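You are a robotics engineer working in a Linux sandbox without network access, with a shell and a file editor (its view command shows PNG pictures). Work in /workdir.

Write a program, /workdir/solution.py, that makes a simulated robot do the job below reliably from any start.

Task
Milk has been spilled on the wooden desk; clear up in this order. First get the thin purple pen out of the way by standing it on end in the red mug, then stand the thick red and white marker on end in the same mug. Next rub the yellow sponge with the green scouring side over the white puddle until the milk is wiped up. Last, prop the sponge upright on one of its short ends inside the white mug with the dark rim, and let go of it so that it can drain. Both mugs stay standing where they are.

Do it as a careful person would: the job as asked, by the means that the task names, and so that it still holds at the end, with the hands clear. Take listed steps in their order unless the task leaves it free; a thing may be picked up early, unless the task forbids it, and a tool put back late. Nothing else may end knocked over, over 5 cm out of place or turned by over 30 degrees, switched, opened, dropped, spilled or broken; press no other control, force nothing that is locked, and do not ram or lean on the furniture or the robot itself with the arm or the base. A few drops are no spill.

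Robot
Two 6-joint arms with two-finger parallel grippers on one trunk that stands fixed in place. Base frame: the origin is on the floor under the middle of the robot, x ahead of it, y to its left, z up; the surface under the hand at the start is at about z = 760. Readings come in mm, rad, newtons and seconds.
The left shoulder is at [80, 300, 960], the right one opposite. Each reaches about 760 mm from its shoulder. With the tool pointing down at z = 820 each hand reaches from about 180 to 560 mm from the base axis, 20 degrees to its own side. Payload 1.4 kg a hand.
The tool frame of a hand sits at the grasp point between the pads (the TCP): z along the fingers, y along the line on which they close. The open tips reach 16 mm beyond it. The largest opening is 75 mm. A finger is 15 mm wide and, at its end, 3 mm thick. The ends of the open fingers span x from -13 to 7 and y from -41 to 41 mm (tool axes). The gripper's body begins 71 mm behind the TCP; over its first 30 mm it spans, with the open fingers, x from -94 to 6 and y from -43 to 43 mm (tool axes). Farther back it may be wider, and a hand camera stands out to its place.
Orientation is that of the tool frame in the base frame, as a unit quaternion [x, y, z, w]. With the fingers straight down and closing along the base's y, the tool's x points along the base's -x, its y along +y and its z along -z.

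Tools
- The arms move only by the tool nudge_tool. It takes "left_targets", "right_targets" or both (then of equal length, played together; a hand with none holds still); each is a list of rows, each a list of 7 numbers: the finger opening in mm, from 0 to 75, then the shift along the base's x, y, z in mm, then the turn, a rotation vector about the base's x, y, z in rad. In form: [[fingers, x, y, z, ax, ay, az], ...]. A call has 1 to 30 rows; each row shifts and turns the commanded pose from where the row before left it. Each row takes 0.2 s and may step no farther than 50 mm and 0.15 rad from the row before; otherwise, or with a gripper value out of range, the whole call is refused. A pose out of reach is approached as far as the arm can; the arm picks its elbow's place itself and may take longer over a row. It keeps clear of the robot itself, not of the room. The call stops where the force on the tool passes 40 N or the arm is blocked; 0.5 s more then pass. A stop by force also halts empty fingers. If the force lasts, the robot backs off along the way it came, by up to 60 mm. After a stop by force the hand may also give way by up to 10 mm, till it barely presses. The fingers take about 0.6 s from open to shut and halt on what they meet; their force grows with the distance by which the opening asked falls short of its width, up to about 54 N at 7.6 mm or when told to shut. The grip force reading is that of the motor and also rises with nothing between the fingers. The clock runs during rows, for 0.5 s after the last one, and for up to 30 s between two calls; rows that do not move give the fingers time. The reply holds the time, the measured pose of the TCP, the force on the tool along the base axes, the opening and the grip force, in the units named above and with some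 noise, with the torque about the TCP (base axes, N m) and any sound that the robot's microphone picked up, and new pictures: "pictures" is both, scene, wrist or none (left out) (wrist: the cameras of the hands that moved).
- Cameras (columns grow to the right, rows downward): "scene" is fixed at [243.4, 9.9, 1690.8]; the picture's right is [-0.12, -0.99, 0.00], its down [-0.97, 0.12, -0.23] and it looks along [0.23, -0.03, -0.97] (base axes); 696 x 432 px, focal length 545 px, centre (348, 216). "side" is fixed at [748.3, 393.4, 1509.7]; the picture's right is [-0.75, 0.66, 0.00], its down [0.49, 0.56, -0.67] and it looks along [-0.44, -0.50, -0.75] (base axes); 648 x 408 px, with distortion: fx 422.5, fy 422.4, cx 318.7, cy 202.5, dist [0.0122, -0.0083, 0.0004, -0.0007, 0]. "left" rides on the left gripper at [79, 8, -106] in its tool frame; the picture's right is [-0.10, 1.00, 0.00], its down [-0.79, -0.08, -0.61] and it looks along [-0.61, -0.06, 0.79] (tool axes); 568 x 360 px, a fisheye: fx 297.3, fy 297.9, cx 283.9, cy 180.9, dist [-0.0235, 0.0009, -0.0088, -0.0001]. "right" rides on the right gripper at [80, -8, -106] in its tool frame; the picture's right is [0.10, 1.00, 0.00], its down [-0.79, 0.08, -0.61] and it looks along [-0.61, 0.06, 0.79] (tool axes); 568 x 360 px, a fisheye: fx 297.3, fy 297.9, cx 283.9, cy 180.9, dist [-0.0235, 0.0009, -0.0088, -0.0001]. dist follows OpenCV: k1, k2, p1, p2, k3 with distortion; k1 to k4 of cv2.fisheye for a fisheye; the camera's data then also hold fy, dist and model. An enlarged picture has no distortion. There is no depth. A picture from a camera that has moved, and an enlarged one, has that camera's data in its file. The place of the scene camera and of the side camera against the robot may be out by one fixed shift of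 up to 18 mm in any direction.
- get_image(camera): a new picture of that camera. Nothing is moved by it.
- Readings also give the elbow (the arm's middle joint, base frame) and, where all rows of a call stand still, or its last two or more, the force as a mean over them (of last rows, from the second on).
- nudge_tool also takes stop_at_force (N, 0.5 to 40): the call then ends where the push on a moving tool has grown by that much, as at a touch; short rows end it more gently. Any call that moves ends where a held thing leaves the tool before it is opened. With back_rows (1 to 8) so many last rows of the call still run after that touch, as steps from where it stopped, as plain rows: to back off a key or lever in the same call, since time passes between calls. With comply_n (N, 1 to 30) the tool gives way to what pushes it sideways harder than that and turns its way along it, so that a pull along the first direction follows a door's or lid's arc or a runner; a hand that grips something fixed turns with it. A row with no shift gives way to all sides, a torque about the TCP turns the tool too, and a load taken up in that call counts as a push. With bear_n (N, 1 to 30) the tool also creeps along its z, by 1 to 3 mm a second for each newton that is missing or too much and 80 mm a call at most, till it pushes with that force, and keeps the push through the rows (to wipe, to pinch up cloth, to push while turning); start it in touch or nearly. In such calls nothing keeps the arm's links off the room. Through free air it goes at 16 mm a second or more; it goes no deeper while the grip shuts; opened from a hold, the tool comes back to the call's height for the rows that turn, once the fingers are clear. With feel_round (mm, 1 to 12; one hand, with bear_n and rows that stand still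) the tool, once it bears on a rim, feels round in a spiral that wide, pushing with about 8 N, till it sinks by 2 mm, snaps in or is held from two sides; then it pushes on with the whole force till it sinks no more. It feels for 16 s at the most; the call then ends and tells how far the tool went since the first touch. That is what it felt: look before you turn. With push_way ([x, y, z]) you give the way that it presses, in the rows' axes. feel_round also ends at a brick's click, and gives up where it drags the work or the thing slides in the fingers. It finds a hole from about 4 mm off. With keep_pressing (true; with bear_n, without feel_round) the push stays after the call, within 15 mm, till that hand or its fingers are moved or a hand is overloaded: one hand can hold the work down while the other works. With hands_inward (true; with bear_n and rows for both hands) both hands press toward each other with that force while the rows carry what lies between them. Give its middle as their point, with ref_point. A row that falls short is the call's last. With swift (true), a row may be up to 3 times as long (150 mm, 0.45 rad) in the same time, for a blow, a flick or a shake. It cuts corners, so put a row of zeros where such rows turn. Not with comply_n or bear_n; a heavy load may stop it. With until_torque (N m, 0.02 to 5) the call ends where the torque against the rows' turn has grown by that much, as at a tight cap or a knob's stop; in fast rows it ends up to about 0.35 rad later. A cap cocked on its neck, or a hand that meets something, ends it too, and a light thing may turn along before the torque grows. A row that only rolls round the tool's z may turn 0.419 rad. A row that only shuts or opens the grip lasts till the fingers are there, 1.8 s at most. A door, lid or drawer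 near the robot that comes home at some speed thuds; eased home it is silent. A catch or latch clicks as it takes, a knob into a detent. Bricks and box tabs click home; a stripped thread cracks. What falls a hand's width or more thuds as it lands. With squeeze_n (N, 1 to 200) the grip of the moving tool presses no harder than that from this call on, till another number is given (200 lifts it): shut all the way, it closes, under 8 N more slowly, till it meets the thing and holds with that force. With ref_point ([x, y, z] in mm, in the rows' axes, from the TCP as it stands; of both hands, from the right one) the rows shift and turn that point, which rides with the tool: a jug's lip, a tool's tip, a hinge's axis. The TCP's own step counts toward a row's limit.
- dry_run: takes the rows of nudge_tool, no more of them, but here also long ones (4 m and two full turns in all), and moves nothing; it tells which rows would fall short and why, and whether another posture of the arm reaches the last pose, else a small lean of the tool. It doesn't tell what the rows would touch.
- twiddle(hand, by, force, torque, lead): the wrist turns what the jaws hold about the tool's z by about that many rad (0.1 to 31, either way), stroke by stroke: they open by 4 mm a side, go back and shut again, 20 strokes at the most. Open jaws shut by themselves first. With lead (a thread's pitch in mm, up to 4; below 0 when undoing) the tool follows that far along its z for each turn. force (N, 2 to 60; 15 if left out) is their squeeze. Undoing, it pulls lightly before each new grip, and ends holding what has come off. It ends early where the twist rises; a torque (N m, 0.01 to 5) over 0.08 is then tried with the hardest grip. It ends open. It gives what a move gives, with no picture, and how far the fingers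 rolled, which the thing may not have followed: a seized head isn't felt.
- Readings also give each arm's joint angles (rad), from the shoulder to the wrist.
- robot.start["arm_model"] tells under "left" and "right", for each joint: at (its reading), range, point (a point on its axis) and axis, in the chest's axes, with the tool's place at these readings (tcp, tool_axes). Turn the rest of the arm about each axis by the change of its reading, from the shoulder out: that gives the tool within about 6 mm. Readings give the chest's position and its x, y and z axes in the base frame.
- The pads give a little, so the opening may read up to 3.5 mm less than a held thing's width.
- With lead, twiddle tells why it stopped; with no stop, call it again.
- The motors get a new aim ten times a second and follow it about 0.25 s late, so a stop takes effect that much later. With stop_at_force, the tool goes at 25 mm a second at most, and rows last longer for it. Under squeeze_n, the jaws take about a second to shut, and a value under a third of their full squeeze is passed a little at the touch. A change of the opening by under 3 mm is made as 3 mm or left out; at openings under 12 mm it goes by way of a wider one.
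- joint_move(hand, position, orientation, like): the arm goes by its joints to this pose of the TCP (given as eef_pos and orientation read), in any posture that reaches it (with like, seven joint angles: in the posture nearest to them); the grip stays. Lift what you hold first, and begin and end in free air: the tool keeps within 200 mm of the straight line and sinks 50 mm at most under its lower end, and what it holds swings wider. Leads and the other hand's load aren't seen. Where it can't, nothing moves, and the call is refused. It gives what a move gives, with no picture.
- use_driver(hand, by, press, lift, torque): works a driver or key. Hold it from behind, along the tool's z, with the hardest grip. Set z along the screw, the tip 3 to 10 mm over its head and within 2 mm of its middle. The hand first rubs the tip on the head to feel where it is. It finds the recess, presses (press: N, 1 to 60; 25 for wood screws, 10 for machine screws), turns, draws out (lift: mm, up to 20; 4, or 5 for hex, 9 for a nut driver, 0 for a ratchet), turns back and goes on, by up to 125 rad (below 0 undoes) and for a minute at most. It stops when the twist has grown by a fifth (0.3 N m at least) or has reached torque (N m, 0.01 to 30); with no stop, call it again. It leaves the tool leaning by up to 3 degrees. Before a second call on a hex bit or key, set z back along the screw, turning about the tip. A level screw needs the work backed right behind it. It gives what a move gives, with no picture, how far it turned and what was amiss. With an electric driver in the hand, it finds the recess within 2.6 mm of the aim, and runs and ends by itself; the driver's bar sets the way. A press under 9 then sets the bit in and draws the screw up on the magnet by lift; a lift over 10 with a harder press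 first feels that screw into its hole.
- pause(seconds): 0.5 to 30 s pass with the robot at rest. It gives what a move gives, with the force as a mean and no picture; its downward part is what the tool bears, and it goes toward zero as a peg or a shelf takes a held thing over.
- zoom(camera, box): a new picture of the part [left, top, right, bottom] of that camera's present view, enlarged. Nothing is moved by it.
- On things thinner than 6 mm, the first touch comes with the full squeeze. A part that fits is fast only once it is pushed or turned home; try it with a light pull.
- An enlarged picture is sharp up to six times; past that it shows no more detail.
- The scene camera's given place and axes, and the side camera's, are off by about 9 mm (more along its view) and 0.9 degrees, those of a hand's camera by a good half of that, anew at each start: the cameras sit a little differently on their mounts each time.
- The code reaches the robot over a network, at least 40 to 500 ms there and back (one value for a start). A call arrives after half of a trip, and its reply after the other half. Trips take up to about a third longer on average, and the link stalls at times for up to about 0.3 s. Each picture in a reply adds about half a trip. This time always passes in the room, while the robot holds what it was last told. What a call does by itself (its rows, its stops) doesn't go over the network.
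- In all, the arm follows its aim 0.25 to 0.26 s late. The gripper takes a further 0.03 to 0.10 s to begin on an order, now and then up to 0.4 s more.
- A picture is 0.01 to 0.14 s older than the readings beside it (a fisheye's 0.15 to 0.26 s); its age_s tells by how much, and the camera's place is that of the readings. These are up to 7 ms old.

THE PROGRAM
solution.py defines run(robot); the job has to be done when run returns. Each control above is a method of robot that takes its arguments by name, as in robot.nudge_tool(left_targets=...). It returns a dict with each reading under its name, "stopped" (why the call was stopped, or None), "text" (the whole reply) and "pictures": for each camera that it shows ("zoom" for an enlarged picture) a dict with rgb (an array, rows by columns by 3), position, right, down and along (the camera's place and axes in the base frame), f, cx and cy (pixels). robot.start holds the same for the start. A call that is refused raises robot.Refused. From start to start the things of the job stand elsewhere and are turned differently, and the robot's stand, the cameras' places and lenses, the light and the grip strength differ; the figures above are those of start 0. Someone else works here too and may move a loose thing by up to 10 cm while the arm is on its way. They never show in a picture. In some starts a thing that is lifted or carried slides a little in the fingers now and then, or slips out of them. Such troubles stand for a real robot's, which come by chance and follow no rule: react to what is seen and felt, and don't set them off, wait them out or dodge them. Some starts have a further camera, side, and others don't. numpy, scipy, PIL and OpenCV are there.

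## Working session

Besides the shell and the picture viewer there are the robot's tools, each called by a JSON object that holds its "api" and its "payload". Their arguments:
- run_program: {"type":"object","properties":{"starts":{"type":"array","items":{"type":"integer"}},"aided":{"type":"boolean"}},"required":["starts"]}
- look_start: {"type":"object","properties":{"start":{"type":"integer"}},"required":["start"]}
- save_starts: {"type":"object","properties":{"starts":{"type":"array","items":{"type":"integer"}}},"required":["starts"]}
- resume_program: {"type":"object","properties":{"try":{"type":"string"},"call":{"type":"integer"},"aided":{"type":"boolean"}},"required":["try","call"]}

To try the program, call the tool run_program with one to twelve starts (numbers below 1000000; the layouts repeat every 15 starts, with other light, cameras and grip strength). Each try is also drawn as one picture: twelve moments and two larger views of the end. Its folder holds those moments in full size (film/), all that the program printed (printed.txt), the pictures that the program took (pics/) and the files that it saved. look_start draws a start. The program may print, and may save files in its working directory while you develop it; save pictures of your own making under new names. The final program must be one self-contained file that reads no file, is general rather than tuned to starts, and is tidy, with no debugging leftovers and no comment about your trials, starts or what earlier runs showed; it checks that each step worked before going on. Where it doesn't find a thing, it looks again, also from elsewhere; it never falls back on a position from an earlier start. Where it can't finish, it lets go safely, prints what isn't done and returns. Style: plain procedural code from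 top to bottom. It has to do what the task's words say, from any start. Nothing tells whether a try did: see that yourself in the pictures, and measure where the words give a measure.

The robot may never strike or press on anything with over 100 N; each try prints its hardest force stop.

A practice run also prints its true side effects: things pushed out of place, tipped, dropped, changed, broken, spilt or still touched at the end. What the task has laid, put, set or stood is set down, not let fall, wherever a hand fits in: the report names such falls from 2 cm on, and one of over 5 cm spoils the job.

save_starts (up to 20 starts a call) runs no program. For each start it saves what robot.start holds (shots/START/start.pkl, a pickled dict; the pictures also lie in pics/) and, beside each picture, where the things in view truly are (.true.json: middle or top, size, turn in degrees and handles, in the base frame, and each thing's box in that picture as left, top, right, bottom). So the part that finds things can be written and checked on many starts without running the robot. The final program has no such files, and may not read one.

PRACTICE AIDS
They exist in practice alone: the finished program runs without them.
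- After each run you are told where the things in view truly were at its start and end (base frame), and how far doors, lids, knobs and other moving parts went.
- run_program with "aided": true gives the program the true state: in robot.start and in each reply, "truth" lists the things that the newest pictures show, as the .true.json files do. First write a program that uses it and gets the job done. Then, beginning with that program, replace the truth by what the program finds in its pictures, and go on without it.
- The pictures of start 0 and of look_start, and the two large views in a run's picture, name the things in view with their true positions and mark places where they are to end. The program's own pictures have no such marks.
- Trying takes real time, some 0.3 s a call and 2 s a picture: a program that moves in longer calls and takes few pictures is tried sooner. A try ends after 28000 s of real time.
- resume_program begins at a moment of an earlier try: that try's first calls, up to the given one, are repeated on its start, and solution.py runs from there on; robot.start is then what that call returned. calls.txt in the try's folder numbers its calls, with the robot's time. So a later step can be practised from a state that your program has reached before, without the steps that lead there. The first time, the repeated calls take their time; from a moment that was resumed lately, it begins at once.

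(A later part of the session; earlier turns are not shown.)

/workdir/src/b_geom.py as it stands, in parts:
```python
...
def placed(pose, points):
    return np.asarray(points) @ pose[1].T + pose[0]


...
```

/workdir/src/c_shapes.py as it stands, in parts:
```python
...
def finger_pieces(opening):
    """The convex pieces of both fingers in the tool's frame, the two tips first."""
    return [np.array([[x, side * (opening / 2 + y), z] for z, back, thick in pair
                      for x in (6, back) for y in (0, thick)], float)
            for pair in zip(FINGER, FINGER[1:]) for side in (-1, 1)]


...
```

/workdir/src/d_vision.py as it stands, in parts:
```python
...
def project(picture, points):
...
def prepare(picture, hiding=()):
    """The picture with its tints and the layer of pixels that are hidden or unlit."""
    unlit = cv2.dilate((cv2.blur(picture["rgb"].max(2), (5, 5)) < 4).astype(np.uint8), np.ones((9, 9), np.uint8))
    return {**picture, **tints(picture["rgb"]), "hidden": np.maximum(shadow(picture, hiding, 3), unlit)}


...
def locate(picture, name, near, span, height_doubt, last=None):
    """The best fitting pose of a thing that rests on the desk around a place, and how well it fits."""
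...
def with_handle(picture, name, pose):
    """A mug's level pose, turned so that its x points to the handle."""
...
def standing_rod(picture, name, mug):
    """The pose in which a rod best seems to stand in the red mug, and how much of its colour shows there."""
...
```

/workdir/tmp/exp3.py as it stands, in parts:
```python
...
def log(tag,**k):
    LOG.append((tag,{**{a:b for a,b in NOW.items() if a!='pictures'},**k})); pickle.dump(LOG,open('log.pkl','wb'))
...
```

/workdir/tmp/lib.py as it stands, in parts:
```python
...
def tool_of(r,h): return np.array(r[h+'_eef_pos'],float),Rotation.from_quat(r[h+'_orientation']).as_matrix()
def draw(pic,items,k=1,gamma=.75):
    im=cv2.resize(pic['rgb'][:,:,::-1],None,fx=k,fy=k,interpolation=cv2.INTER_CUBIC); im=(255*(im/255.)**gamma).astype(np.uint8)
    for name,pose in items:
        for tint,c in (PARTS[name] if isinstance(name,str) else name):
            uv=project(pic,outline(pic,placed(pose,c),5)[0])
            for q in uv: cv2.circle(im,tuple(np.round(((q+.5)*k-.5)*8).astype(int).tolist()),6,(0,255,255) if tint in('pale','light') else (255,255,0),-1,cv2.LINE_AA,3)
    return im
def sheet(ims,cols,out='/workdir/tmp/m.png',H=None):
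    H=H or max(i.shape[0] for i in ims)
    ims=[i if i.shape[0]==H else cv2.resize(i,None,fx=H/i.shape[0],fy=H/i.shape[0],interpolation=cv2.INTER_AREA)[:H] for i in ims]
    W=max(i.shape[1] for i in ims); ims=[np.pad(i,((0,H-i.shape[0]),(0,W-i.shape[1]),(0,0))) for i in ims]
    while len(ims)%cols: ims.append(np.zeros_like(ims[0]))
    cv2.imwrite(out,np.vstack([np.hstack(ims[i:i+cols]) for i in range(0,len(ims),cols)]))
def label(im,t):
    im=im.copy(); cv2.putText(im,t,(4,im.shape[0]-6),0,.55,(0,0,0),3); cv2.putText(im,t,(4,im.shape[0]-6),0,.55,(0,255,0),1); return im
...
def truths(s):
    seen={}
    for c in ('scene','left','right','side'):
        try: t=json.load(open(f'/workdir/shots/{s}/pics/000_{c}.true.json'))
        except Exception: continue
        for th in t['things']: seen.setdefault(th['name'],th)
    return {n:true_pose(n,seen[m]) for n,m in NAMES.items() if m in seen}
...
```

```bash
cd /workdir; cat src/d_vision.py
```

```text
# ---------------------------------------------------------------- pictures

def project(picture, points):
    offset = np.asarray(points, float) - picture["position"]
    x, y, z = (offset @ picture[axis] for axis in ("right", "down", "along"))
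    if picture.get("model") == "fisheye":
        across = np.hypot(x, y) + 1e-9
        angle = np.minimum(np.arctan2(across, z), 1.3)
        scale = angle * np.polyval([*picture["dist"][::-1], 1], angle ** 2) / across
    else:
        scale = 1 / np.maximum(z, 1)
    return np.stack([picture["cx"] + picture["f"] * x * scale,
                     picture["cy"] + picture.get("fy", picture["f"]) * y * scale], -1)


def sample(layer, pixels, outside=0.0):
    """The values of a picture's layer at a list or a grid of pixels."""
    grid = pixels.reshape(-1, pixels.shape[-2], 2).astype(np.float32)
    values = cv2.remap(layer, grid, None, cv2.INTER_LINEAR, borderValue=outside)
    return values.reshape(pixels.shape[:-1])


def ramp(value, low, high):
    return np.clip((value - low) / (high - low), 0, 1)


def tints(rgb):
    """How well each pixel matches each colour of the job, from 0 to 1, whatever its brightness."""
    smooth = cv2.GaussianBlur(rgb.astype(np.float32), (0, 0), 0.8)
    r, g, b = cv2.split(smooth)
    top = smooth.max(2) + 12
    filled = cv2.morphologyEx(r, cv2.MORPH_CLOSE, cv2.getStructuringElement(cv2.MORPH_ELLIPSE, (11, 11)))
    return {"purple": ramp((np.minimum(r, b) - g) / top, 0.0, 0.3),
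            "red": ramp((r - g - 1.3 * np.abs(g - b)) / top, 0.0, 0.42),
            "green": ramp((g - np.maximum(r, b)) / top, -0.05, 0.25),
            "foam": ramp((2 * g - r - b) / top, 0.05, 0.35),
            "pale": ramp((smooth.max(2) - smooth.min(2)) / top, 0.52, 0.1),
            "rim": ramp((filled - r) / (filled + 12), 0.04, 0.5)}


def silhouette(picture, corners):
    """Those corners of a convex body that the camera sees on its outline, in order."""
    offset = corners - picture["position"]
    ahead = unit(offset.mean(0))
    across = unit(np.cross(picture["down"], ahead))
    flat = np.c_[offset @ across, offset @ np.cross(ahead, across)] / np.maximum(offset @ ahead, 1)[:, None]
    return corners[cv2.convexHull((1000 * flat).astype(np.float32), returnPoints=False).ravel()]


def outline(picture, corners, spacing=4.0):
    """Evenly spread points of a convex body's outline, with their outward normals in the picture."""
    loop = silhouette(picture, corners)
    loop = np.vstack([loop, loop[:1]])
    run = np.r_[0, np.cumsum(np.linalg.norm(np.diff(project(picture, loop), axis=0), axis=1))]
    count = int(np.clip(run[-1] / spacing, 12, 160))
    stops = (np.arange(count) + 0.5) * run[-1] / count
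    points, before, after = (np.stack([np.interp(stops + step, run, loop[:, k]) for k in range(3)], 1)
                             for step in (0, -0.5, 0.5))
    tangent = unit(project(picture, after) - project(picture, before) + 1e-9)
    return points, tangent[:, ::-1] * [1, -1]


def shadow(picture, bodies, pad=0):
    """A layer that is 1 where these convex bodies lie in the picture."""
    layer = np.zeros(picture["rgb"].shape[:2], np.uint8)
    for corners in bodies:
        pixels = project(picture, outline(picture, corners, 2.0)[0])
        cv2.fillPoly(layer, [np.round(8 * pixels).astype(np.int32)], 1, shift=3)
    return cv2.dilate(layer, np.ones((2 * pad + 1,) * 2, np.uint8)).astype(np.float32)


def prepare(picture, hiding=()):
    """The picture with its tints and the layer of pixels that are hidden or unlit."""
    unlit = cv2.dilate((cv2.blur(picture["rgb"].max(2), (5, 5)) < 4).astype(np.uint8), np.ones((9, 9), np.uint8))
    return {**picture, **tints(picture["rgb"]), "hidden": np.maximum(shadow(picture, hiding, 3), unlit)}


def camera_shift(pictures, tool, opening):
    """How far a hand camera sits from its given place (tool axes), judged by the two fingertips.

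    The pictures share one opening; the camera's data and the tool's pose are those of the last.
    """
    layers = []
    for picture in pictures:
        r, _, b = cv2.split(cv2.GaussianBlur(picture["rgb"].astype(np.float32), (0, 0), 0.7) + 10)
        layers.append(np.log(r) + 1.5 * np.abs(r - b) / np.maximum(r, b))
    unlike_finger = np.max(layers, axis=0)
    shift = np.zeros(3)
    for reach in (24, 6, 3):
        picture = {**pictures[-1], "position": pictures[-1]["position"] + tool[1] @ shift}
        steps = np.linspace(-reach, reach, 49)
        trials = np.stack(np.meshgrid(steps, steps), -1).reshape(-1, 1, 2)
        slopes, misses = [], []
        for piece in finger_pieces(opening)[:2]:
            points, normals = outline(picture, placed(tool, piece), 1.5)
            free = placed(invert(tool), points)[:, 2] > 0.5
            pixels, normals = project(picture, points[free]) + trials, normals[free]
            contrast = sample(unlike_finger, pixels + 1.5 * normals) - sample(unlike_finger, pixels - 1.5 * normals)
            misses.append(trials[np.tanh(contrast / 0.8).sum(1).argmax(), 0])
            tip = placed(tool, piece[:4].mean(0))
            slopes.append((project(picture, tip - tool[1].T) - project(picture, tip)).T)
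        shift += np.linalg.lstsq(np.vstack([*slopes, 0.15 * np.eye(3)]), np.r_[np.ravel(misses), -0.15 * shift], rcond=None)[0]
    return shift


def edges(picture, name, pose, reach):
    """Looks across a thing's outline for the edges of its parts' tints.

    Gives the outline's points, their normals, the pixels to the best edge and that edge's strength.
    """
    parts = [(tint, placed(pose, corners)) for tint, corners in PARTS[name]]
    parts.sort(key=lambda part: np.linalg.norm(part[1].mean(0) - picture["position"]))
    steps = np.arange(-reach - 2, reach + 2.1, 0.5)
    found, nearer = [], []
    for tint, corners in parts:
        points, normals = outline(picture, corners)
        pixels = project(picture, points)
        line = pixels[:, None] + steps[:, None] * normals[:, None]
        values = cv2.blur(sample(picture[tint], line), (4, 1))
        blocked = sample(picture["hidden"], line, 1.0) > 0.5
        drop = (values[:, 2:-5] - values[:, 7:]) * ~(blocked[:, 2:-5] | blocked[:, 7:])
        if tint == "rim":
            drop = (values[:, 4:-3] + values[:, 5:-2]) / 2 * ~(blocked[:, 2:-5] | blocked[:, 7:])
        offsets = steps[4:-3]
        best = (drop * (1 - 0.4 * (offsets / reach) ** 2)).argmax(1)
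        seen = ~blocked[:, len(steps) // 2]
        if name in ("pen", "marker"):
            for polygon in nearer:
                seen &= np.array([cv2.pointPolygonTest(polygon, pixel.tolist(), True) < 1 for pixel in pixels])
            nearer.append(pixels.astype(np.float32))
        found.append(np.c_[points, normals, offsets[best], drop[np.arange(len(best)), best]][seen])
    table = np.vstack(found)
    return table[:, :3], table[:, 3:5], table[:, 5], table[:, 6]


def refine(picture, name, start, expected, spread, axes=np.eye(3)):
    """Fits a thing's pose to the edges in a picture and tells the share of its outline that matches.

    spread tells how far the pose may be from the expected one, along and about the given axes.
    """
    position, turn = start
    prior = np.kron(np.eye(2), axes.T) / np.asarray(spread, float)[:, None]
    pixels_per_mm = picture["f"] / np.linalg.norm(position - picture["position"])
    for reach in (8, 8, 6, 4, 3, 2, 1.5, 1.5):
        reach = max(3, round(reach * pixels_per_mm))
        points, normals, offsets, strength = edges(picture, name, (position, turn), reach)
        if len(points) < 12:
            return start, 0.0
        pixels = project(picture, points)
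        slope = np.stack([((project(picture, points + axis) - pixels) * normals).sum(1) for axis in (X, Y, Z)], 1)
        slope = np.c_[slope, np.cross(points - position, slope)]
        deviation = np.r_[position - expected[0], rotvec(turn @ expected[1].T)]
        step = np.zeros(6)
        for tolerance in (1.0, 0.5, 0.25):
            weight = ramp(strength, 0.08, 0.4) / (1 + ((offsets - slope @ step) / (tolerance * reach)) ** 2) / 3
            step = np.linalg.solve(slope.T @ (weight[:, None] * slope) + prior.T @ prior,
                                   slope.T @ (weight * offsets) - prior.T @ prior @ deviation)
        position, turn = position + step[:3], rot(step[3:]) @ turn
    matched = ramp(strength, 0.08, 0.25) * (np.abs(offsets - slope @ step) < max(1.6, 1.2 * pixels_per_mm))
    return (position, turn), matched.sum() / (len(matched) + 6)


def plan_view(centre, span, z, cell):
    """A level grid of points, its columns along x and its rows along y."""
    xs, ys = (centre[k] + np.arange(-span[k], span[k] + cell / 2, cell) for k in (0, 1))
    return np.stack(np.broadcast_arrays(xs[None], ys[:, None], z), -1)


def slopes_of(layer):
    smooth = cv2.GaussianBlur(layer.astype(np.float32), (0, 0), 1.2)
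    return np.array(np.gradient(smooth))


def candidates(picture, name, centre, span):
    """The poses at the centre's height at which the picture's edges best follow this thing's outline."""
    cell, half, eye = 2.0, 50, picture["position"]
    grid = plan_view(centre, span, centre[2], cell)
    pixels = project(picture, grid)
    visible = cv2.erode(1 - sample(picture["hidden"], pixels, 1.0), np.ones((3, 3), np.uint8))
    fields = {}
    for tint, _ in PARTS[name]:
        layer = sample(picture[tint], pixels)
        field = cv2.GaussianBlur(layer, (0, 0), 1.2)[None] / 3 if tint == "rim" else slopes_of(layer)
        fields[tint] = visible * field / (np.linalg.norm(field, axis=0) + 0.04)
    yaws = np.radians(np.arange(0, {"sponge": 180, "pen": 360, "marker": 360}.get(name, 1), 7.5))
    scores = np.zeros((len(yaws), *visible.shape), np.float32)
    for score, yaw in zip(scores, yaws):
        for tint, field in fields.items():
            inside = np.zeros((2 * half + 1,) * 2, np.uint8)
            for corners in (corners for shade, corners in PARTS[name] if shade == tint):
                rays = placed((centre, rot(yaw * Z)), corners) - eye
                flat = eye + rays * (centre[2] - eye[2]) / np.minimum(rays[:, 2:], -1) - centre
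                hull = cv2.convexHull(np.round(8 * (flat[:, :2] / cell + half)).astype(np.int32))
                cv2.fillConvexPoly(inside, hull, 1, shift=3)
            kernels = slopes_of(inside)
            if tint == "rim":
                kernels = np.linalg.norm(kernels, axis=0)[None]
            for layer, kernel in zip(field, kernels):
                score += cv2.filter2D(layer, -1, kernel, borderType=cv2.BORDER_CONSTANT)
    best, poses = scores.max(0), []
    for _ in range(4):
        row, column = np.unravel_index(best.argmax(), best.shape)
        poses.append((grid[row, column], rot(yaws[scores[:, row, column].argmax()] * Z)))
        cv2.circle(best, (int(column), int(row)), 15, -9, -1)
    return poses


def locate(picture, name, near, span, height_doubt, last=None):
    """The best fitting pose of a thing that rests on the desk around a place, and how well it fits."""
    spread = [60, 60, height_doubt, 0.005 * height_doubt, 0.005 * height_doubt, 0.5]
    fits = []
    for pose in candidates(picture, name, near, span) + ([last] if last else []):
        level = (np.r_[pose[0][:2], near[2]], rot(bearing(pose[1][:, 0]) * Z))
        fits.append(refine(picture, name, pose, level, spread))
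    return max(fits, key=lambda fit: fit[1])


def with_handle(picture, name, pose):
    """A mug's level pose, turned so that its x points to the handle."""
    own = shadow(picture, body_of(name, pose), 1)
    layer = np.where(np.maximum(own, picture["hidden"]) > 0, 0.45, picture["red" if name == "red mug" else "pale"])
    poses = [(pose[0], rot(yaw * Z)) for yaw in np.radians(np.arange(0, 360, 4))]
    scores = sample(layer.astype(np.float32), project(picture, [handle_points(name, p) for p in poses])).mean(1)
    return poses[sum(np.roll(scores, shift) for shift in range(-2, 3)).argmax()]


def standing_rod(picture, name, mug):
    """The pose in which a rod best seems to stand in the red mug, and how much of its colour shows there."""
    length, eye, rim = LENGTH[name], picture["position"], mug[0]
    spots = plan_view((0, 0), (32, 32), 0, 4).reshape(-1, 3)
    spots = spots[np.linalg.norm(spots, axis=1) < 36 - WIDTH[name] / 2]
    feet = (rim + spots[::2] - (HEIGHT["red mug"] - MUG_FLOOR) * Z)[:, None]
    axes = unit(rim + spots - feet).reshape(-1, 3)
    feet = np.repeat(feet[:, 0], len(spots), 0)
    heights = np.linspace(3, length - 3, 18)
    points = feet[:, None] + axes[:, None] * heights[:, None]
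    crossing = eye + (points - eye) * (rim[2] - eye[2]) / (points[..., 2:] - eye[2])
    pixels = project(picture, points)
    seen = (points[..., 2] > rim[2]) | (np.linalg.norm(crossing - rim, axis=-1) < 34)
    seen &= sample(picture["hidden"], pixels, 1.0) < 0.5
    tint = PARTS[name][0][0]
    layer = picture[tint]
    if tint == "red":
        own = shadow(picture, body_of("red mug", mug) + [handle_points("red mug", mug)], 4)
        layer = layer * (1 - 0.5 * (own - shadow(picture, [placed(mug, circle(34, 0))])))
    colour = 2 * ramp(sample(layer, pixels), 0.2, 0.7) - 1
    stride = np.linalg.norm(pixels[:, -1] - pixels[:, 0], axis=1) * np.linalg.norm(rim - eye) / picture["f"] / len(heights)
    fits = []
    for up in (1, -1):
        along = up * (heights - length / 2)
        coloured = np.any([(along > c[:, 0].min()) & (along < c[:, 0].max()) for t, c in PARTS[name] if t == tint], 0)
        scores = (seen * np.where(coloured, colour, -0.25 * colour)).sum(1) * (stride + 1)
        best = scores.argmax()
        axis = up * axes[best]
        side = unit(np.cross(X, axis))
        shown = (seen[best] & coloured & (colour[best] > 0)).sum() / max((seen[best] & coloured).sum(), 1)
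        fits.append((scores[best], (feet[best] + axes[best] * length / 2, np.c_[axis, side, np.cross(axis, side)]), shown))
    return max(fits, key=lambda fit: fit[0])[1:]


def white_patches(picture, centre, span, things):
    """The whitish patches on the bare desk around a place: each as its points and its whiteness."""
    cell = 1.5
    grid = plan_view(centre, span, DESK, cell)
    pixels = project(picture, grid)
    covered = sample(np.maximum(picture["hidden"], shadow(picture, things, 4)), pixels, 1.0) > 0.5
    red, _, blue = (sample(layer, pixels) + 8 for layer in cv2.split(picture["rgb"].astype(np.float32)))
    blueness = blue / red
    wood = (blueness < 0.75) & ~covered
    wood_blueness, wood_red = np.median(blueness[wood]), np.median(red[wood])
    whiteness = ramp(blueness, wood_blueness, 0.95) * ramp(red / wood_red, 0.7, 0.95) * ~covered
    count, labels = cv2.connectedComponents((whiteness > 0.5).astype(np.uint8))
    patches = []
    for label in range(1, count):
        inside = labels == label
        if not (inside[[0, -1]].any() or inside[:, [0, -1]].any()):
            patches.append((grid[inside], (blue[inside] / wood_red / wood_blueness).mean()))
    return patches


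def tall_spots(picture):
    """Points on the big things that are not bare wood, such as the machines on the desk."""
    grid = plan_view((650, 0), (300, 550), DESK + 65, 5)
    pixels = project(picture, grid)
    red, _, blue = (sample(layer, pixels) + 8 for layer in cv2.split(picture["rgb"].astype(np.float32)))
    other = ((blue > 0.74 * red) & (sample(picture["hidden"], pixels, 1.0) < 0.5)).astype(np.uint8)
    other = cv2.morphologyEx(other, cv2.MORPH_CLOSE, np.ones((3, 3), np.uint8))
    cores = (cv2.blur(other.astype(np.float32), (23, 23)) > 0.85).astype(np.uint8)
    solid = other & cv2.dilate(cores, np.ones((25, 25), np.uint8))
    solid = cv2.morphologyEx(solid, cv2.MORPH_OPEN, np.ones((5, 5), np.uint8))
    solid = cv2.erode(solid, np.ones((3, 3), np.uint8))
    return grid[::3, ::3][solid[::3, ::3] > 0]
```

```bash
cd /workdir; cat src/e_motion.py; echo -----------; cat tmp/lib.py; echo -----------; cat tmp/exp3.py; echo ----------; cat tmp/q.py; echo ---------; cat tmp/lm.py
```

```text
# ---------------------------------------------------------------- moving and looking

NOW = {}           # the latest readings
AIM = {}           # each hand's commanded pose, which the soft arm trails
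OPENING = {}       # each hand's commanded opening
CAMERA_SHIFT = {}  # each hand camera's offset from its given place


def tool(hand):
    return np.array(NOW[hand + "_eef_pos"], float), Rotation.from_quat(NOW[hand + "_orientation"]).as_matrix()


def rows_for(path, opening):
    return [[float(opening), *(b[0] - a[0]).tolist(), *rotvec(b[1] @ a[1].T).tolist()]
            for a, b in zip(path, path[1:])]


def line_path(start, goal, step=40.0):
    shift, turn = goal[0] - start[0], rotvec(goal[1] @ start[1].T)
    count = int(max(np.linalg.norm(shift) / step, np.linalg.norm(turn) / (step / 300))) + 1
    return [(start[0] + share * shift, rot(share * turn) @ start[1]) for share in np.linspace(0, 1, count + 1)]


def joint_path(hand, start, goal):
    """A path on which the joints turn evenly, so that it stays within their ranges."""
    first, last = joints_for(hand, start), joints_for(hand, goal)
    if first is None or last is None:
        return line_path(start, goal)
    count = 2
    while True:
        shares = np.interp(np.arange(count + 1), [0, 1, count - 1, count], [0, 0.5 / (count - 1), 1 - 0.5 / (count - 1), 1])
        path = [arm_chain(hand, first + share * (last - first))[1] for share in shares]
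        rows = np.array(rows_for(path, 0))
        if np.linalg.norm(rows[:, 1:4], axis=1).max() < 45 and np.linalg.norm(rows[:, 4:], axis=1).max() < 0.145:
            return path
        count += 1


def follow(robot, hand, path, opening=None, **options):
    """Sends the hand along a path that begins at its commanded pose; tells whether it got through."""
    if opening is not None:
        OPENING[hand] = opening
    rows = rows_for(path, OPENING[hand])
    for first in range(0, len(rows), 30):
        NOW.update(robot.nudge_tool(**{hand + "_targets": rows[first:first + 30]}, **options))
        if NOW["stopped"]:
            AIM[hand] = tool(hand)
            return False
    AIM[hand] = path[-1]
    return True


def glide(robot, hand, goal, step=40.0, opening=None):
    return follow(robot, hand, line_path(AIM[hand], goal, step), opening)


def grip(robot, hand, opening, **options):
    return follow(robot, hand, [AIM[hand]] * 2, opening, **options)


def hand_picture(robot, hand):
    NOW.update(robot.pause(seconds=0.5) if False else {})
    reply = robot.get_image(camera=hand)
    picture = reply["pictures"][hand]
    pose = tool(hand)
    picture = {**picture, "position": picture["position"] + pose[1] @ CAMERA_SHIFT[hand]}
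    return prepare(picture, [placed(pose, piece) for piece in finger_pieces(NOW[hand + "_opening"])])


-----------
import glob,pickle,json,sys,os
_src=''.join(open(f).read() for f in sorted(glob.glob('/workdir/src/[a-y]_*.py')))
exec(compile(_src,'solution','exec'))
np.set_printoptions(precision=1,suppress=True,linewidth=170)
def tool_of(r,h): return np.array(r[h+'_eef_pos'],float),Rotation.from_quat(r[h+'_orientation']).as_matrix()
def draw(pic,items,k=1,gamma=.75):
    im=cv2.resize(pic['rgb'][:,:,::-1],None,fx=k,fy=k,interpolation=cv2.INTER_CUBIC); im=(255*(im/255.)**gamma).astype(np.uint8)
    for name,pose in items:
        for tint,c in (PARTS[name] if isinstance(name,str) else name):
            uv=project(pic,outline(pic,placed(pose,c),5)[0])
            for q in uv: cv2.circle(im,tuple(np.round(((q+.5)*k-.5)*8).astype(int).tolist()),6,(0,255,255) if tint in('pale','light') else (255,255,0),-1,cv2.LINE_AA,3)
    return im
def sheet(ims,cols,out='/workdir/tmp/m.png',H=None):
    H=H or max(i.shape[0] for i in ims)
    ims=[i if i.shape[0]==H else cv2.resize(i,None,fx=H/i.shape[0],fy=H/i.shape[0],interpolation=cv2.INTER_AREA)[:H] for i in ims]
    W=max(i.shape[1] for i in ims); ims=[np.pad(i,((0,H-i.shape[0]),(0,W-i.shape[1]),(0,0))) for i in ims]
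    while len(ims)%cols: ims.append(np.zeros_like(ims[0]))
    cv2.imwrite(out,np.vstack([np.hstack(ims[i:i+cols]) for i in range(0,len(ims),cols)]))
def label(im,t):
    im=im.copy(); cv2.putText(im,t,(4,im.shape[0]-6),0,.55,(0,0,0),3); cv2.putText(im,t,(4,im.shape[0]-6),0,.55,(0,255,0),1); return im
NAMES={'pen':'pen','marker':'marker pen','sponge':'sponge','red mug':'mug','white mug':'enamel mug'}
def truths(s):
    seen={}
    for c in ('scene','left','right','side'):
        try: t=json.load(open(f'/workdir/shots/{s}/pics/000_{c}.true.json'))
        except Exception: continue
        for th in t['things']: seen.setdefault(th['name'],th)
    return {n:true_pose(n,seen[m]) for n,m in NAMES.items() if m in seen}
def true_pose(n,th):
    c=np.array(th['centre'],float)
    if n=='sponge':
        k=np.array(th['corners'],float); a,b=k[0]-k[1]+k[3]-k[2],k[1]-k[2]+k[0]-k[3]
        yaw=bearing(a if np.linalg.norm(a)>np.linalg.norm(b) else b)
    else: yaw=np.radians(th['yaw'])
    if 'mug' in n:
        if 'handles' in th: yaw=bearing(np.array(th['handles'][0])-c)
        c=c-(th['size'][0]-th['size'][1])/2*heading(yaw)
    c[2]=DESK+HEIGHT[n]
    return c,rot(yaw*Z)
-----------
import pickle
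LOG=[]
def log(tag,**k):
    LOG.append((tag,{**{a:b for a,b in NOW.items() if a!='pictures'},**k})); pickle.dump(LOG,open('log.pkl','wb'))
def show(tag,h='right'):
    t=tool(h); print(tag,NOW['time'],NOW['stopped'],np.round(t[0],1),'lag',np.round(t[0]-AIM[h][0],1),'F',NOW[h+'_contact_force'],'o',NOW[h+'_opening'],NOW[h+'_grip_force'],flush=True)
def snap(robot,tag,h='right'):
    r=robot.get_image(camera=h); p=r['pictures'][h]; print('     ',[ (t.get('centre'),t.get('corners'),t.get('top_z')) for t in r.get('truth',[]) if t['name']=='sponge'])
    NOW.update(r); pose=tool(h); p={**p,'position':p['position']+pose[1]@CAMERA_SHIFT[h]}; log(tag,pictures={h:p}); show(tag)
    return prepare(p,[placed(pose,c) for c in finger_pieces(NOW[h+'_opening'])])
def zoom(robot,P,half,tag,cam='scene'):
    c=robot.start['pictures'][cam]; u,v=project({**c,'model':None},P); H,W=c['rgb'].shape[:2]; k=half*c['f']/np.linalg.norm(P-c['position'])
    r=robot.zoom(camera=cam,box=[int(max(0,u-k*1.3)),int(max(0,v-k)),int(min(W,u+k*1.3)),int(min(H,v+k))]); log(tag,pictures=r['pictures'])
def gp(pose,az,inset,lean,h):
    d=heading(bearing(pose[1][:,0])); d=d*np.sign(d@heading(az)); R=attitude(bearing(d),lean)
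    return pose[0]-d*(47-inset)+(h-15.5)*Z-R@FINGERTIP,R
def run(robot):
    NOW.update(robot.start); h='right'
    for k in SIDE: AIM[k]=tool(k); OPENING[k]=75
    T={t['name']:t for t in robot.start['truth']}
    follow(robot,h,joint_path(h,AIM[h],(np.array([290.,-350,960]),attitude(-.2,0))))
    r=robot.get_image(camera=h); CAMERA_SHIFT[h]=camera_shift([robot.start['pictures'][h],r['pictures'][h]],tool(h),NOW[h+'_opening']); print(CAMERA_SHIFT); log('park',pictures=r['pictures'])
    pose=(np.array(T['sponge']['centre'],float),np.eye(3)); near=pose[0].copy(); lean=np.radians(32)
    follow(robot,h,joint_path(h,AIM[h],moved(gp(pose,0,43,lean,8),120*Z)))
    for i,up in enumerate((70,42,40,0)):
        p=snap(robot,'approach'); pose,q=locate(p,'sponge',near,(100,100),8,pose if i else None); g=gp(pose,0,43,lean,8)
        print('fit',q,pose[0],'err in tool',tool(h)[1].T@((g[0]-tool(h)[0])*[1,1,0]))
        g=moved(g,up*Z+((AIM[h][0]-tool(h)[0])*[1,1,0] if i else 0)-(6*Z if up==0 else 0)); glide(robot,h,g,20)
    p=snap(robot,'down'); pose,q=locate(p,'sponge',near,(100,100),8,pose); print(q,pose[0],compose(invert(tool(h)),pose)[0])
    for f in (8,15,25,12):
        grip(robot,h,0,squeeze_n=f); snap(robot,f'squeeze {f}')
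    base=AIM[h]; z0=tool(h)[0][2]
    glide(robot,h,moved(base,60*Z),20); snap(robot,'lifted')
    P=np.array([466.,-68,760]); off=(P-near)*[1,1,0]; zoom(robot,P,130,'before')
    glide(robot,h,moved(base,off+60*Z+[-20,0,0])); snap(robot,'over puddle')
    glide(robot,h,moved(base,off-12*Z+[-20,0,0]),12); snap(robot,'pressed')
    c=moved(base,off-12*Z)
    for k in range(2):
        path=[AIM[h]]
        for w in ([35,0,0],[-35,0,0]): path+=line_path(path[-1],moved(c,np.array(w)),12)[1:]
        follow(robot,h,path); snap(robot,'stroked')
        keep=AIM[h]; glide(robot,h,moved(keep,50*Z),25); glide(robot,h,moved(keep,[90,0,80])); zoom(robot,P,130,'after'); zoom(robot,P,130,'after side','side')
        glide(robot,h,moved(keep,40*Z)); glide(robot,h,keep,12); show('again')
----------
from lib import *
import time
def arms(d):
    out=[]
    for h in SIDE:
        links,t=arm_chain(h,np.delete(d[h+'_joint angles'],2))
        out+=[np.vstack([box(a-55,a+55),box(b-55,b+55)]) for a,b in zip(links,links[1:])]+[placed(t,(c-c.mean(0))*1.0+c.mean(0)+np.sign(c-c.mean(0))*18) for c in hand_pieces(75)]
    return out
ims=[]
for s in range(20):
    d=pickle.load(open(f'shots/{s}/start.pkl','rb')); T=truths(s)
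    p=prepare(d['pictures']['scene'],arms(d)); D={}
    for n in PARTS: D[n]=locate(p,n,T[n][0],(40,40),1)[0]
    for n in ('red mug','white mug'): D[n]=with_handle(p,n,D[n])
    th=[b for n in D for b in body_of(n,D[n])]+[np.vstack([box(q-9,q+9) for q in handle_points(n,D[n])]) for n in ('red mug','white mug')]
    t0=time.time(); W=white_patches(p,(500,0),(220,420),th); W.sort(key=lambda w:-len(w[0])); t1=time.time()
    print(s,[round(np.degrees(rotvec(D[n][1]@T[n][1].T)[2])) for n in ('red mug','white mug')],[(len(w[0])*2.25,w[0].mean(0)[:2].round().tolist(),round(float(w[1]),1)) for w in W[:4]],round(t1-t0,2))
    im=draw(p,D.items()); im[p['hidden']>0]//=2
    for q in project(p,tall_spots(p)): cv2.circle(im,tuple(q.astype(int).tolist()),1,(0,0,255),-1)
    for w in W:
        for q in project(p,w[0][::5]): cv2.circle(im,tuple(q.astype(int).tolist()),0,(255,0,0),-1)
    ims.append(label(im,str(s)))
sheet(ims[:12],3,H=380); sheet(ims[12:],3,'tmp/m1.png',H=380)
---------
import sys,cv2,numpy as np,pickle
# lm.py run cols H [from to]
L=pickle.load(open(f'runs/{sys.argv[1]}/log.pkl','rb'));cols,H=int(sys.argv[2]),int(sys.argv[3])
idx=eval('list(np.r_['+sys.argv[4]+'])') if len(sys.argv)>4 else range(len(L))
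ims=[]
for i in idx:
    if i>=len(L): continue
    tag,r=L[i]
    if tag=='start' or not r.get('pictures'): continue
    im=list(r['pictures'].values())[0]['rgb'][:,:,::-1];s=H/im.shape[0];im=cv2.resize(im,None,fx=s,fy=s,interpolation=cv2.INTER_AREA if s<1 else cv2.INTER_CUBIC)[:H].copy()
    cv2.putText(im,f'{i} {tag}',(4,H-6),0,.5,(0,255,0),1);ims.append(im)
W=int(H*1.62)
ims=[np.pad(i[:,:W],((0,H-i.shape[0]),(0,max(0,W-i.shape[1])),(0,0))) for i in ims]
while len(ims)%cols: ims.append(np.zeros_like(ims[0]))
cv2.imwrite('tmp/m.png',np.vstack([np.hstack(ims[i:i+cols]) for i in range(0,len(ims),cols)]))
```

View /workdir/start0/pics/000_side.png

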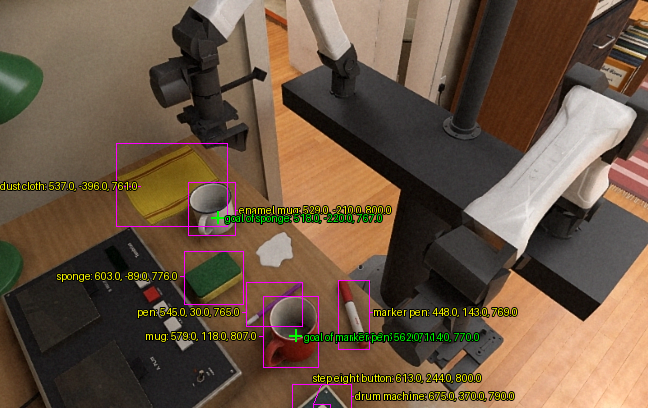

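```bash
cd /workdir; cat tmp/exp1.py; python -c "
import pickle
for r in ('004_start0','004_start3','007_start0'):
    L=pickle.load(open(f'runs/{r}/log.pkl','rb')); print(r,[(i,t,list(d.get('pictures',{}))) for i,(t,d) in enumerate(L)])
"; cat shots/0/pics/000_scene.true.json | head -c 3500; nproc
```

```text
def truth(r,name):
    t=r.get('truth'); t=t['things'] if isinstance(t,dict) and 'things' in t else t
    for th in t or []:
        if th['name']==name: S[name]=th
    return S.get(name)
def upd(r):
    for n in ('pen','marker pen','mug','enamel mug','sponge'): truth(r,n)
def snap(robot,h,tag):
    r=robot.get_image(camera=h); log(tag,{**S['now'],**r}); upd(r); return r
def park(robot):
    ps={h:jpath(h,joints(h),ik(h,np.array([290.,SIDE[h]*350,960]),pose(SIDE[h]*.2,0))) for h in SIDE}
    n=max(len(v) for v in ps.values()); kw={}
    for h in SIDE:
        rows=rows_of(ps[h],75); kw[h+'_targets']=rows+[[75,0,0,0,0,0,0]]*(n-1-len(rows))
    keep(robot.nudge_tool(**kw)); show('park','left'); show('park','right')
def axis_of(th):
    a=np.radians(th['yaw']); return np.array(th['centre'])-(th['size'][0]-th['size'][1])/2*np.array([np.cos(a),np.sin(a),0])
def rod(robot,name,offset):
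    h='left'; th=S[name]; L=th['size'][0]; lam=np.radians(35); best=None
    for az in (np.radians(th['yaw']),np.radians(th['yaw'])+np.pi):
        d=np.array([np.cos(az),np.sin(az),0]); tip=np.array(th['centre'])-d*(L/2-16); tip[2]=760
        R=pose(az,lam); p=tip-R@[6,0,16]; m=margin(ik(h,p,R))+.1*d[0]
        if best is None or m>best[0]: best=(m,p,R,d)
    m,p,R,d=best; print('pick',m,p,d)
    go(robot,h,p+[0,0,130],R,75); snap(robot,h,name+' high')
    line(robot,h,p+[0,0,60],R,45); snap(robot,h,name+' mid')
    line(robot,h,p+[0,0,22],R,45); snap(robot,h,name+' low')
    if name=='pen':
        for i in range(8):
            play(robot,h,[[45,0,0,-4,0,0,0]]); show('down',h,p,R)
        play(robot,h,[[45,0,0,4,0,0,0]]); show('up',h,p,R)
    else:
        r=play(robot,h,[[45,0,0,0,0,0,0]]*12,bear_n=4,push_way=[0,0,-1]); show('bear',h,p,R); print(r['text'])
    snap(robot,h,name+' touch')
    play(robot,h,[[0,0,0,0,0,0,0]],squeeze_n=25); show('shut',h,p,R); snap(robot,h,name+' shut')
    line(robot,h,p+[0,0,130],R,0,step=30); snap(robot,h,name+' lifted'); print(S[name])
    dt=R.T@d; bottom=R.T@(np.array(th['centre'])+d*L/2-p); print('in hand',dt,bottom)
    c=axis_of(S['mug']); c[2]=770; best=None
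    for az in np.radians(np.arange(-180,180,5)):
      for tilt in (0,5,10):
        Rp=pose(az,lam-np.pi/2+np.radians(tilt)); o=offset*Rp[:,1]
        m=min(margin(ik(h,c+o-Rp@bottom+[0,0,dz],Rp)) for dz in (0,60,125))-tilt*.005
        if best is None or m>best[0]: best=(m,Rp,c+o-Rp@bottom,np.degrees(az),tilt)
    m,Rp,pp,az,tilt=best; print('place',m,pp,az,tilt)
    line(robot,h,p+[0,0,200],R,0)
    go(robot,h,pp+[0,0,125],Rp,0); line(robot,h,pp+[0,0,110],Rp,0); snap(robot,h,name+' over'); print(S[name])
    zoom_at(robot,'scene',c+[0,0,120],130,name+' over scene')
    if 'side' in robot.start['pictures']: zoom_at(robot,'side',c+[0,0,120],130,name+' over side')
    line(robot,h,pp+[0,0,60],Rp,0,step=15); snap(robot,h,name+' in'); print(S[name])
    line(robot,h,pp+[0,0,2],Rp,0,step=10); snap(robot,h,name+' down'); print(S[name])
    play(robot,h,[[45,0,0,0,0,0,0]]*2); snap(robot,h,name+' open'); print(S[name])
    line(robot,h,pp+[0,0,70],Rp,75,step=20); snap(robot,h,name+' left'); print(S[name])
    line(robot,h,pp+[0,0,125],Rp,75)
def run(robot):
    keep(robot.start); print(type(robot.start['truth'])); upd(robot.start); log('start',robot.start)
    park(robot); r=snap(robot,'scene','scene')
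    zoom_at(robot,'scene',np.array([520.,-20,780]),240,'scene zoom')
    rod(robot,'pen',0)
    rod(robot,'marker pen',15)
    park(robot); zoom_at(robot,'scene',np.array([520.,-20,780]),240,'scene zoom end')
004_start0 [(0, 'start', ['scene', 'right', 'left', 'side']), (1, 'scene', ['scene']), (2, 'scene zoom', ['zoom']), (3, 'pen high', ['left']), (4, 'pen mid', ['left']), (5, 'pen low', ['left']), (6, 'pen touch', ['left']), (7, 'pen shut', ['left']), (8, 'pen lifted', ['left']), (9, 'pen over', ['left']), (10, 'pen over scene', ['zoom']), (11, 'pen over side', ['zoom']), (12, 'pen in', ['left']), (13, 'pen down', ['left']), (14, 'pen open', ['left']), (15, 'pen left', ['left']), (16, 'marker pen high', ['left']), (17, 'marker pen mid', ['left']), (18, 'marker pen low', ['left']), (19, 'marker pen touch', ['left']), (20, 'marker pen shut', ['left']), (21, 'marker pen lifted', ['left']), (22, 'marker pen over', ['left']), (23, 'marker pen over scene', ['zoom']), (24, 'marker pen over side', ['zoom']), (25, 'marker pen in', ['left']), (26, 'marker pen down', ['left']), (27, 'marker pen open', ['left']), (28, 'marker pen left', ['left']), (29, 'scene zoom end', ['zoom'])]
004_start3 [(0, 'start', ['scene', 'right', 'left', 'side']), (1, 'scene', ['scene']), (2, 'scene zoom', ['zoom']), (3, 'pen high', ['left']), (4, 'pen mid', ['left']), (5, 'pen low', ['left']), (6, 'pen touch', ['left']), (7, 'pen shut', ['left']), (8, 'pen lifted', ['left']), (9, 'pen over', ['left']), (10, 'pen over scene', ['zoom']), (11, 'pen over side', ['zoom']), (12, 'pen in', ['left']), (13, 'pen down', ['left']), (14, 'pen open', ['left']), (15, 'pen left', ['left']), (16, 'marker pen high', ['left']), (17, 'marker pen mid', ['left']), (18, 'marker pen low', ['left']), (19, 'marker pen touch',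 ['left']), (20, 'marker pen shut', ['left']), (21, 'marker pen lifted', ['left']), (22, 'marker pen over', ['left']), (23, 'marker pen over scene', ['zoom']), (24, 'marker pen over side', ['zoom']), (25, 'marker pen in', ['left']), (26, 'marker pen down', ['left']), (27, 'marker pen open', ['left']), (28, 'marker pen left', ['left']), (29, 'scene zoom end', ['zoom'])]
007_start0 [(0, 'park', ['right']), (1, 'approach', ['right']), (2, 'approach', ['right']), (3, 'approach', ['right']), (4, 'approach', ['right']), (5, 'down', ['right']), (6, 'squeeze 8', ['right']), (7, 'squeeze 15', ['right']), (8, 'squeeze 25', ['right']), (9, 'squeeze 12', ['right']), (10, 'lifted', ['right']), (11, 'before', ['zoom']), (12, 'over puddle', ['right']), (13, 'pressed', ['right']), (14, 'stroked', ['right']), (15, 'after', ['zoom']), (16, 'after side', ['zoom']), (17, 'stroked', ['right']), (18, 'after', ['zoom']), (19, 'after side', ['zoom'])]
{"time_s": 0.0, "things": [{"name": "pen", "centre": [545.0, 30.0, 765.0], "size": [130.0, 9.0, 11.0], "yaw": 0.0, "tilt": 0, "foot_top_z": [760.0, 770.0], "box": [310, 124, 322, 196]}, {"name": "mug", "centre": [579.0, 118.0, 807.0], "size": [116.0, 78.0, 95.0], "yaw": 12.0, "tilt": 0, "foot_top_z": [760.0, 855.0], "handles": [[632.0, 129.0, 815.0]], "box": [234, 103, 289, 176]}, {"name": "marker pen", "centre": [448.0, 143.0, 769.0], "size": [135.0, 20.0, 18.0], "yaw": -116.0, "tilt": 0, "foot_top_z": [760.0, 778.0], "box": [217, 201, 294, 238]}, {"name": "sponge", "centre": [603.0, -89.0, 776.0], "corners": [[649.0, -60.0, 777.0], [559.0, -58.0, 763.0], [558.0, -118.0, 777.0], [647.0, -120.0, 789.0]], "top_z": 792.0, "box": [359, 89, 401, 148]}, {"name": "enamel mug", "centre": [529.0, -210.0, 800.0], "size": [118.0, 86.0, 80.0], "yaw": 41.0, "tilt":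 0, "foot_top_z": [760.0, 840.0], "handles": [[572.0, -173.0, 811.0]], "box": [430, 118, 496, 181]}, {"name": "dust cloth", "centre": [537.0, -396.0, 761.0], "corners": [[441.0, -297.0, 762.0], [433.0, -496.0, 761.0], [631.0, -500.0, 762.0], [635.0, -302.0, 762.0]], "top_z": 767.0, "own_corners": [[433.0, -496.0, 761.0], [631.0, -500.0, 762.0], [635.0, -302.0, 762.0], [441.0, -297.0, 762.0]], "lies_open": 1.0, "box": [494, 85, 618, 196]}, {"name": "step six button", "centre": [613.0, 316.0, 800.0], "handles": [[613.0, 316.0, 802.0]], "moves": "slides", "axis": [0.15, 0.0, -0.99], "now": -0.0, "shut_open": [0.0, 3.0], "box": [136, 126, 152, 140]}, {"name": "step seven button", "centre": [613.0, 280.0, 800.0], "handles": [[613.0, 280.0, 802.0]], "moves": "slides", "axis": [0.15, 0.0, -0.99], "now": -0.0, "shut_open": [0.0, 3.0], "box": [157, 124, 173, 138]}, {"name": "step five button", "centre": [613.0, 352.0, 800.0], "handles": [[613.0, 352.0, 802.0]], "moves": "slides", "axis": [0.15, 0.0, -0.99], "now": -0.0, "shut_open": [0.0, 3.0], "box": [116, 128, 131, 142]}, {"name": "step eight button", "centre": [613.0, 244.0, 800.0], "handles": [[613.0, 244.0, 802.0]], "moves": "slides", "axis": [0.15, 0.0, -0.99], "now": -0.0, "shut_open": [0.0, 3.0], "box": [178, 121, 194, 136]}, {"name": "step four button", "centre": [613.0, 388.0, 800.0], "handles": [[613.0, 388.0, 802.0]], "moves": "slides", "axis": [0.15, 0.0, -0.99], "now": -0.0, "shut_open": [0.0, 3.0]}, {"name": "step three button", "centre": [613.0, 424.0, 800.0], "handles": [[613.0, 424.0, 802.0]], "moves": "slides", "axis": [0.15, 0.0, -0.99], "now": -0.0, "shut_open": [0.0, 3.0]}, {"name": "step two button", "centre": [613.0, 460.0, 800.0], "handles": [[613.0, 460.0, 802.0]], "moves": "slides", "axis": [0.15, 0.0,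 -0.99], "now": -0.0, "shut_open": [0.0, 3.0]}, {"name": "tap tempo button", "centre": [669.0, 370.0, 808.0], "handles": [[669.0, 370.0, 811.0]], "moves": "slides", "axis": [0.15, 0.0, -0.99], "now": -0.0, "shut_open": [0.0, 3.0], "box": [105, 100, 114, 107]}, {"name": "pattern clear button", "centre": [669.0, 420.0, 808.0], "handles": [[669.0, 420.0, 811.0]], "moves": "slides", "axis": [0.15, 0.0, -0.99], "now": -0.0, "shut_open": [0.0, 3.0]}, {"name": "drum machine", "centre": [675.0, 370.0, 790.0], "size": [320.0, 200.0, 60.0], "yaw": -90.0, "tilt": 0, "foot_top_z": [760.0, 820.0], "box": [13, 36, 212, 163]}]}2
```

```bash
cd /workdir; python tmp/lm.py 004_start0 4 300 '8,9,12,13,14,15,21,22,25,26,27,28,29,10,23,24'
```

```text
(no output)
```

View /workdir/tmp/m.png

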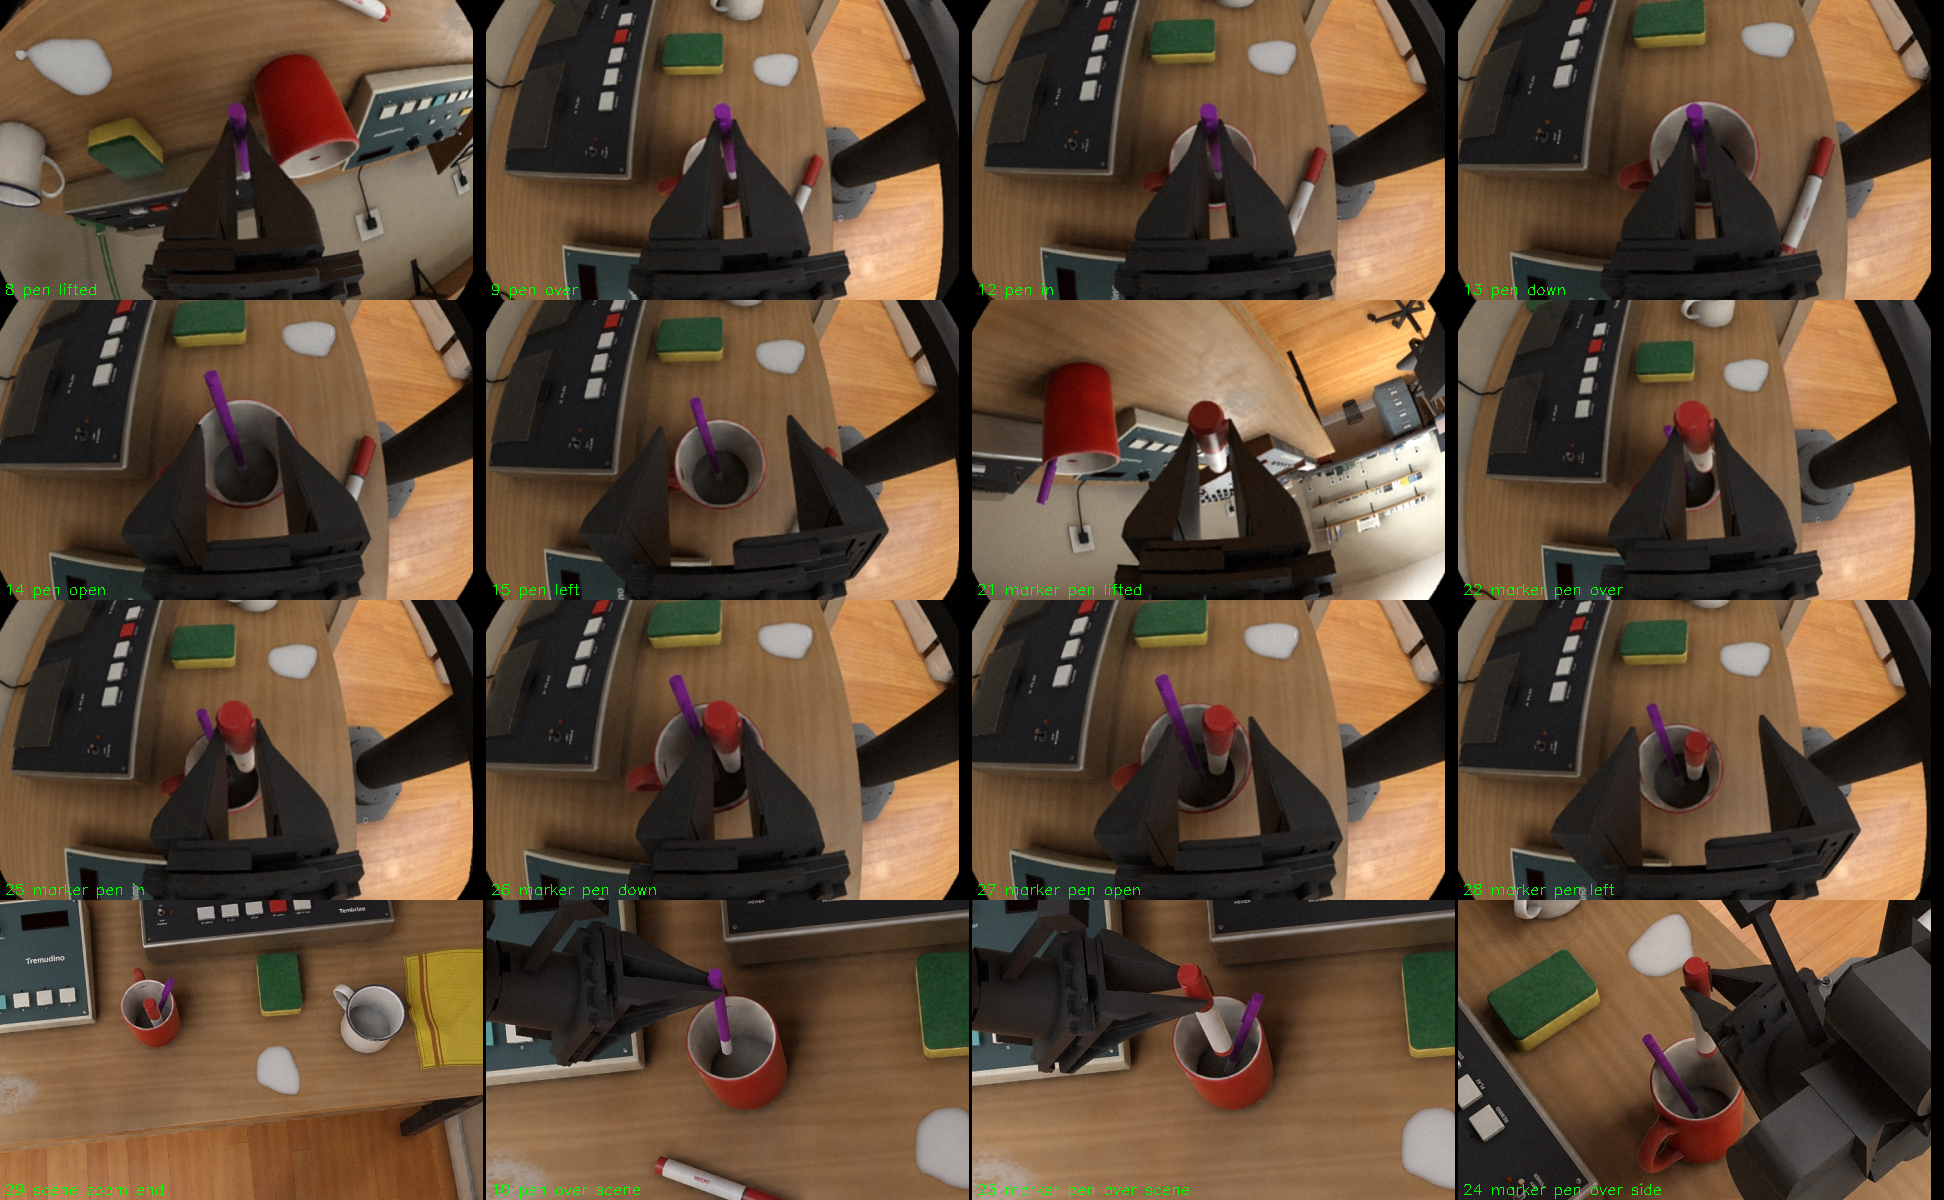

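```bash
cd /workdir; cat > tmp/q.py <<'E'
from lib import *
import time
ims=[]
for run,s in (('004_start0',0),('004_start3',3)):
    L=pickle.load(open(f'runs/{run}/log.pkl','rb')); T=truths(s)
    for i in (2,14,15,27,28,29):
        tag,d=L[i]; pic=list(d['pictures'].values())[0]
        if 'zoom' in tag: p=prepare(pic); hd=1
        else:
            t=tool_of(d,'left'); p=prepare(pic,[placed(t,c) for c in finger_pieces(d['left_opening'])]); hd=8
        mug,q=locate(p,'red mug',T['red mug'][0],(50,50),hd); mug=with_handle(p,'red mug',mug)
        t0=time.time(); R={n:standing_rod(p,n,mug) for n in ('pen','marker')}
        print(run,tag,round(q,2),mug[0],[(n,round(float(v[1]),2),v[0][1][:,0].round(2).tolist()) for n,v in R.items()],round(time.time()-t0,2))
        im=draw(p,[('red mug',mug)]+[(n,v[0]) for n,v in R.items()],2)
        u,v=(project(p,mug[0])*2).astype(int); im=np.pad(im,((300,300),(300,300),(0,0)))[v+100:v+500,u+100:u+500]
        ims.append(label(im,tag))
sheet(ims,4)
E
cd tmp && sed -i 's#^L=#L=#' q.py && cd .. && PYTHONPATH=tmp python tmp/q.py
```

```text
Traceback (most recent call last):
  File "/workdir/tmp/q.py", line 1, in <module>
    from lib import *
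  File "/workdir/tmp/lib.py", line 3, in <module>
    exec(compile(_src,'solution','exec'))
    ~~~~^^^^^^^^^^^^^^^^^^^^^^^^^^^^^^^^^
  File "solution", line 5, in <module>
    def tool_of(r,h): return np.array(r[h+'_eef_pos'],float),Rotation.from_quat(r[h+'_orientation']).as_matrix()
    ^^^^^^^^^^
ModuleNotFoundError: No module named 'cv2'
```

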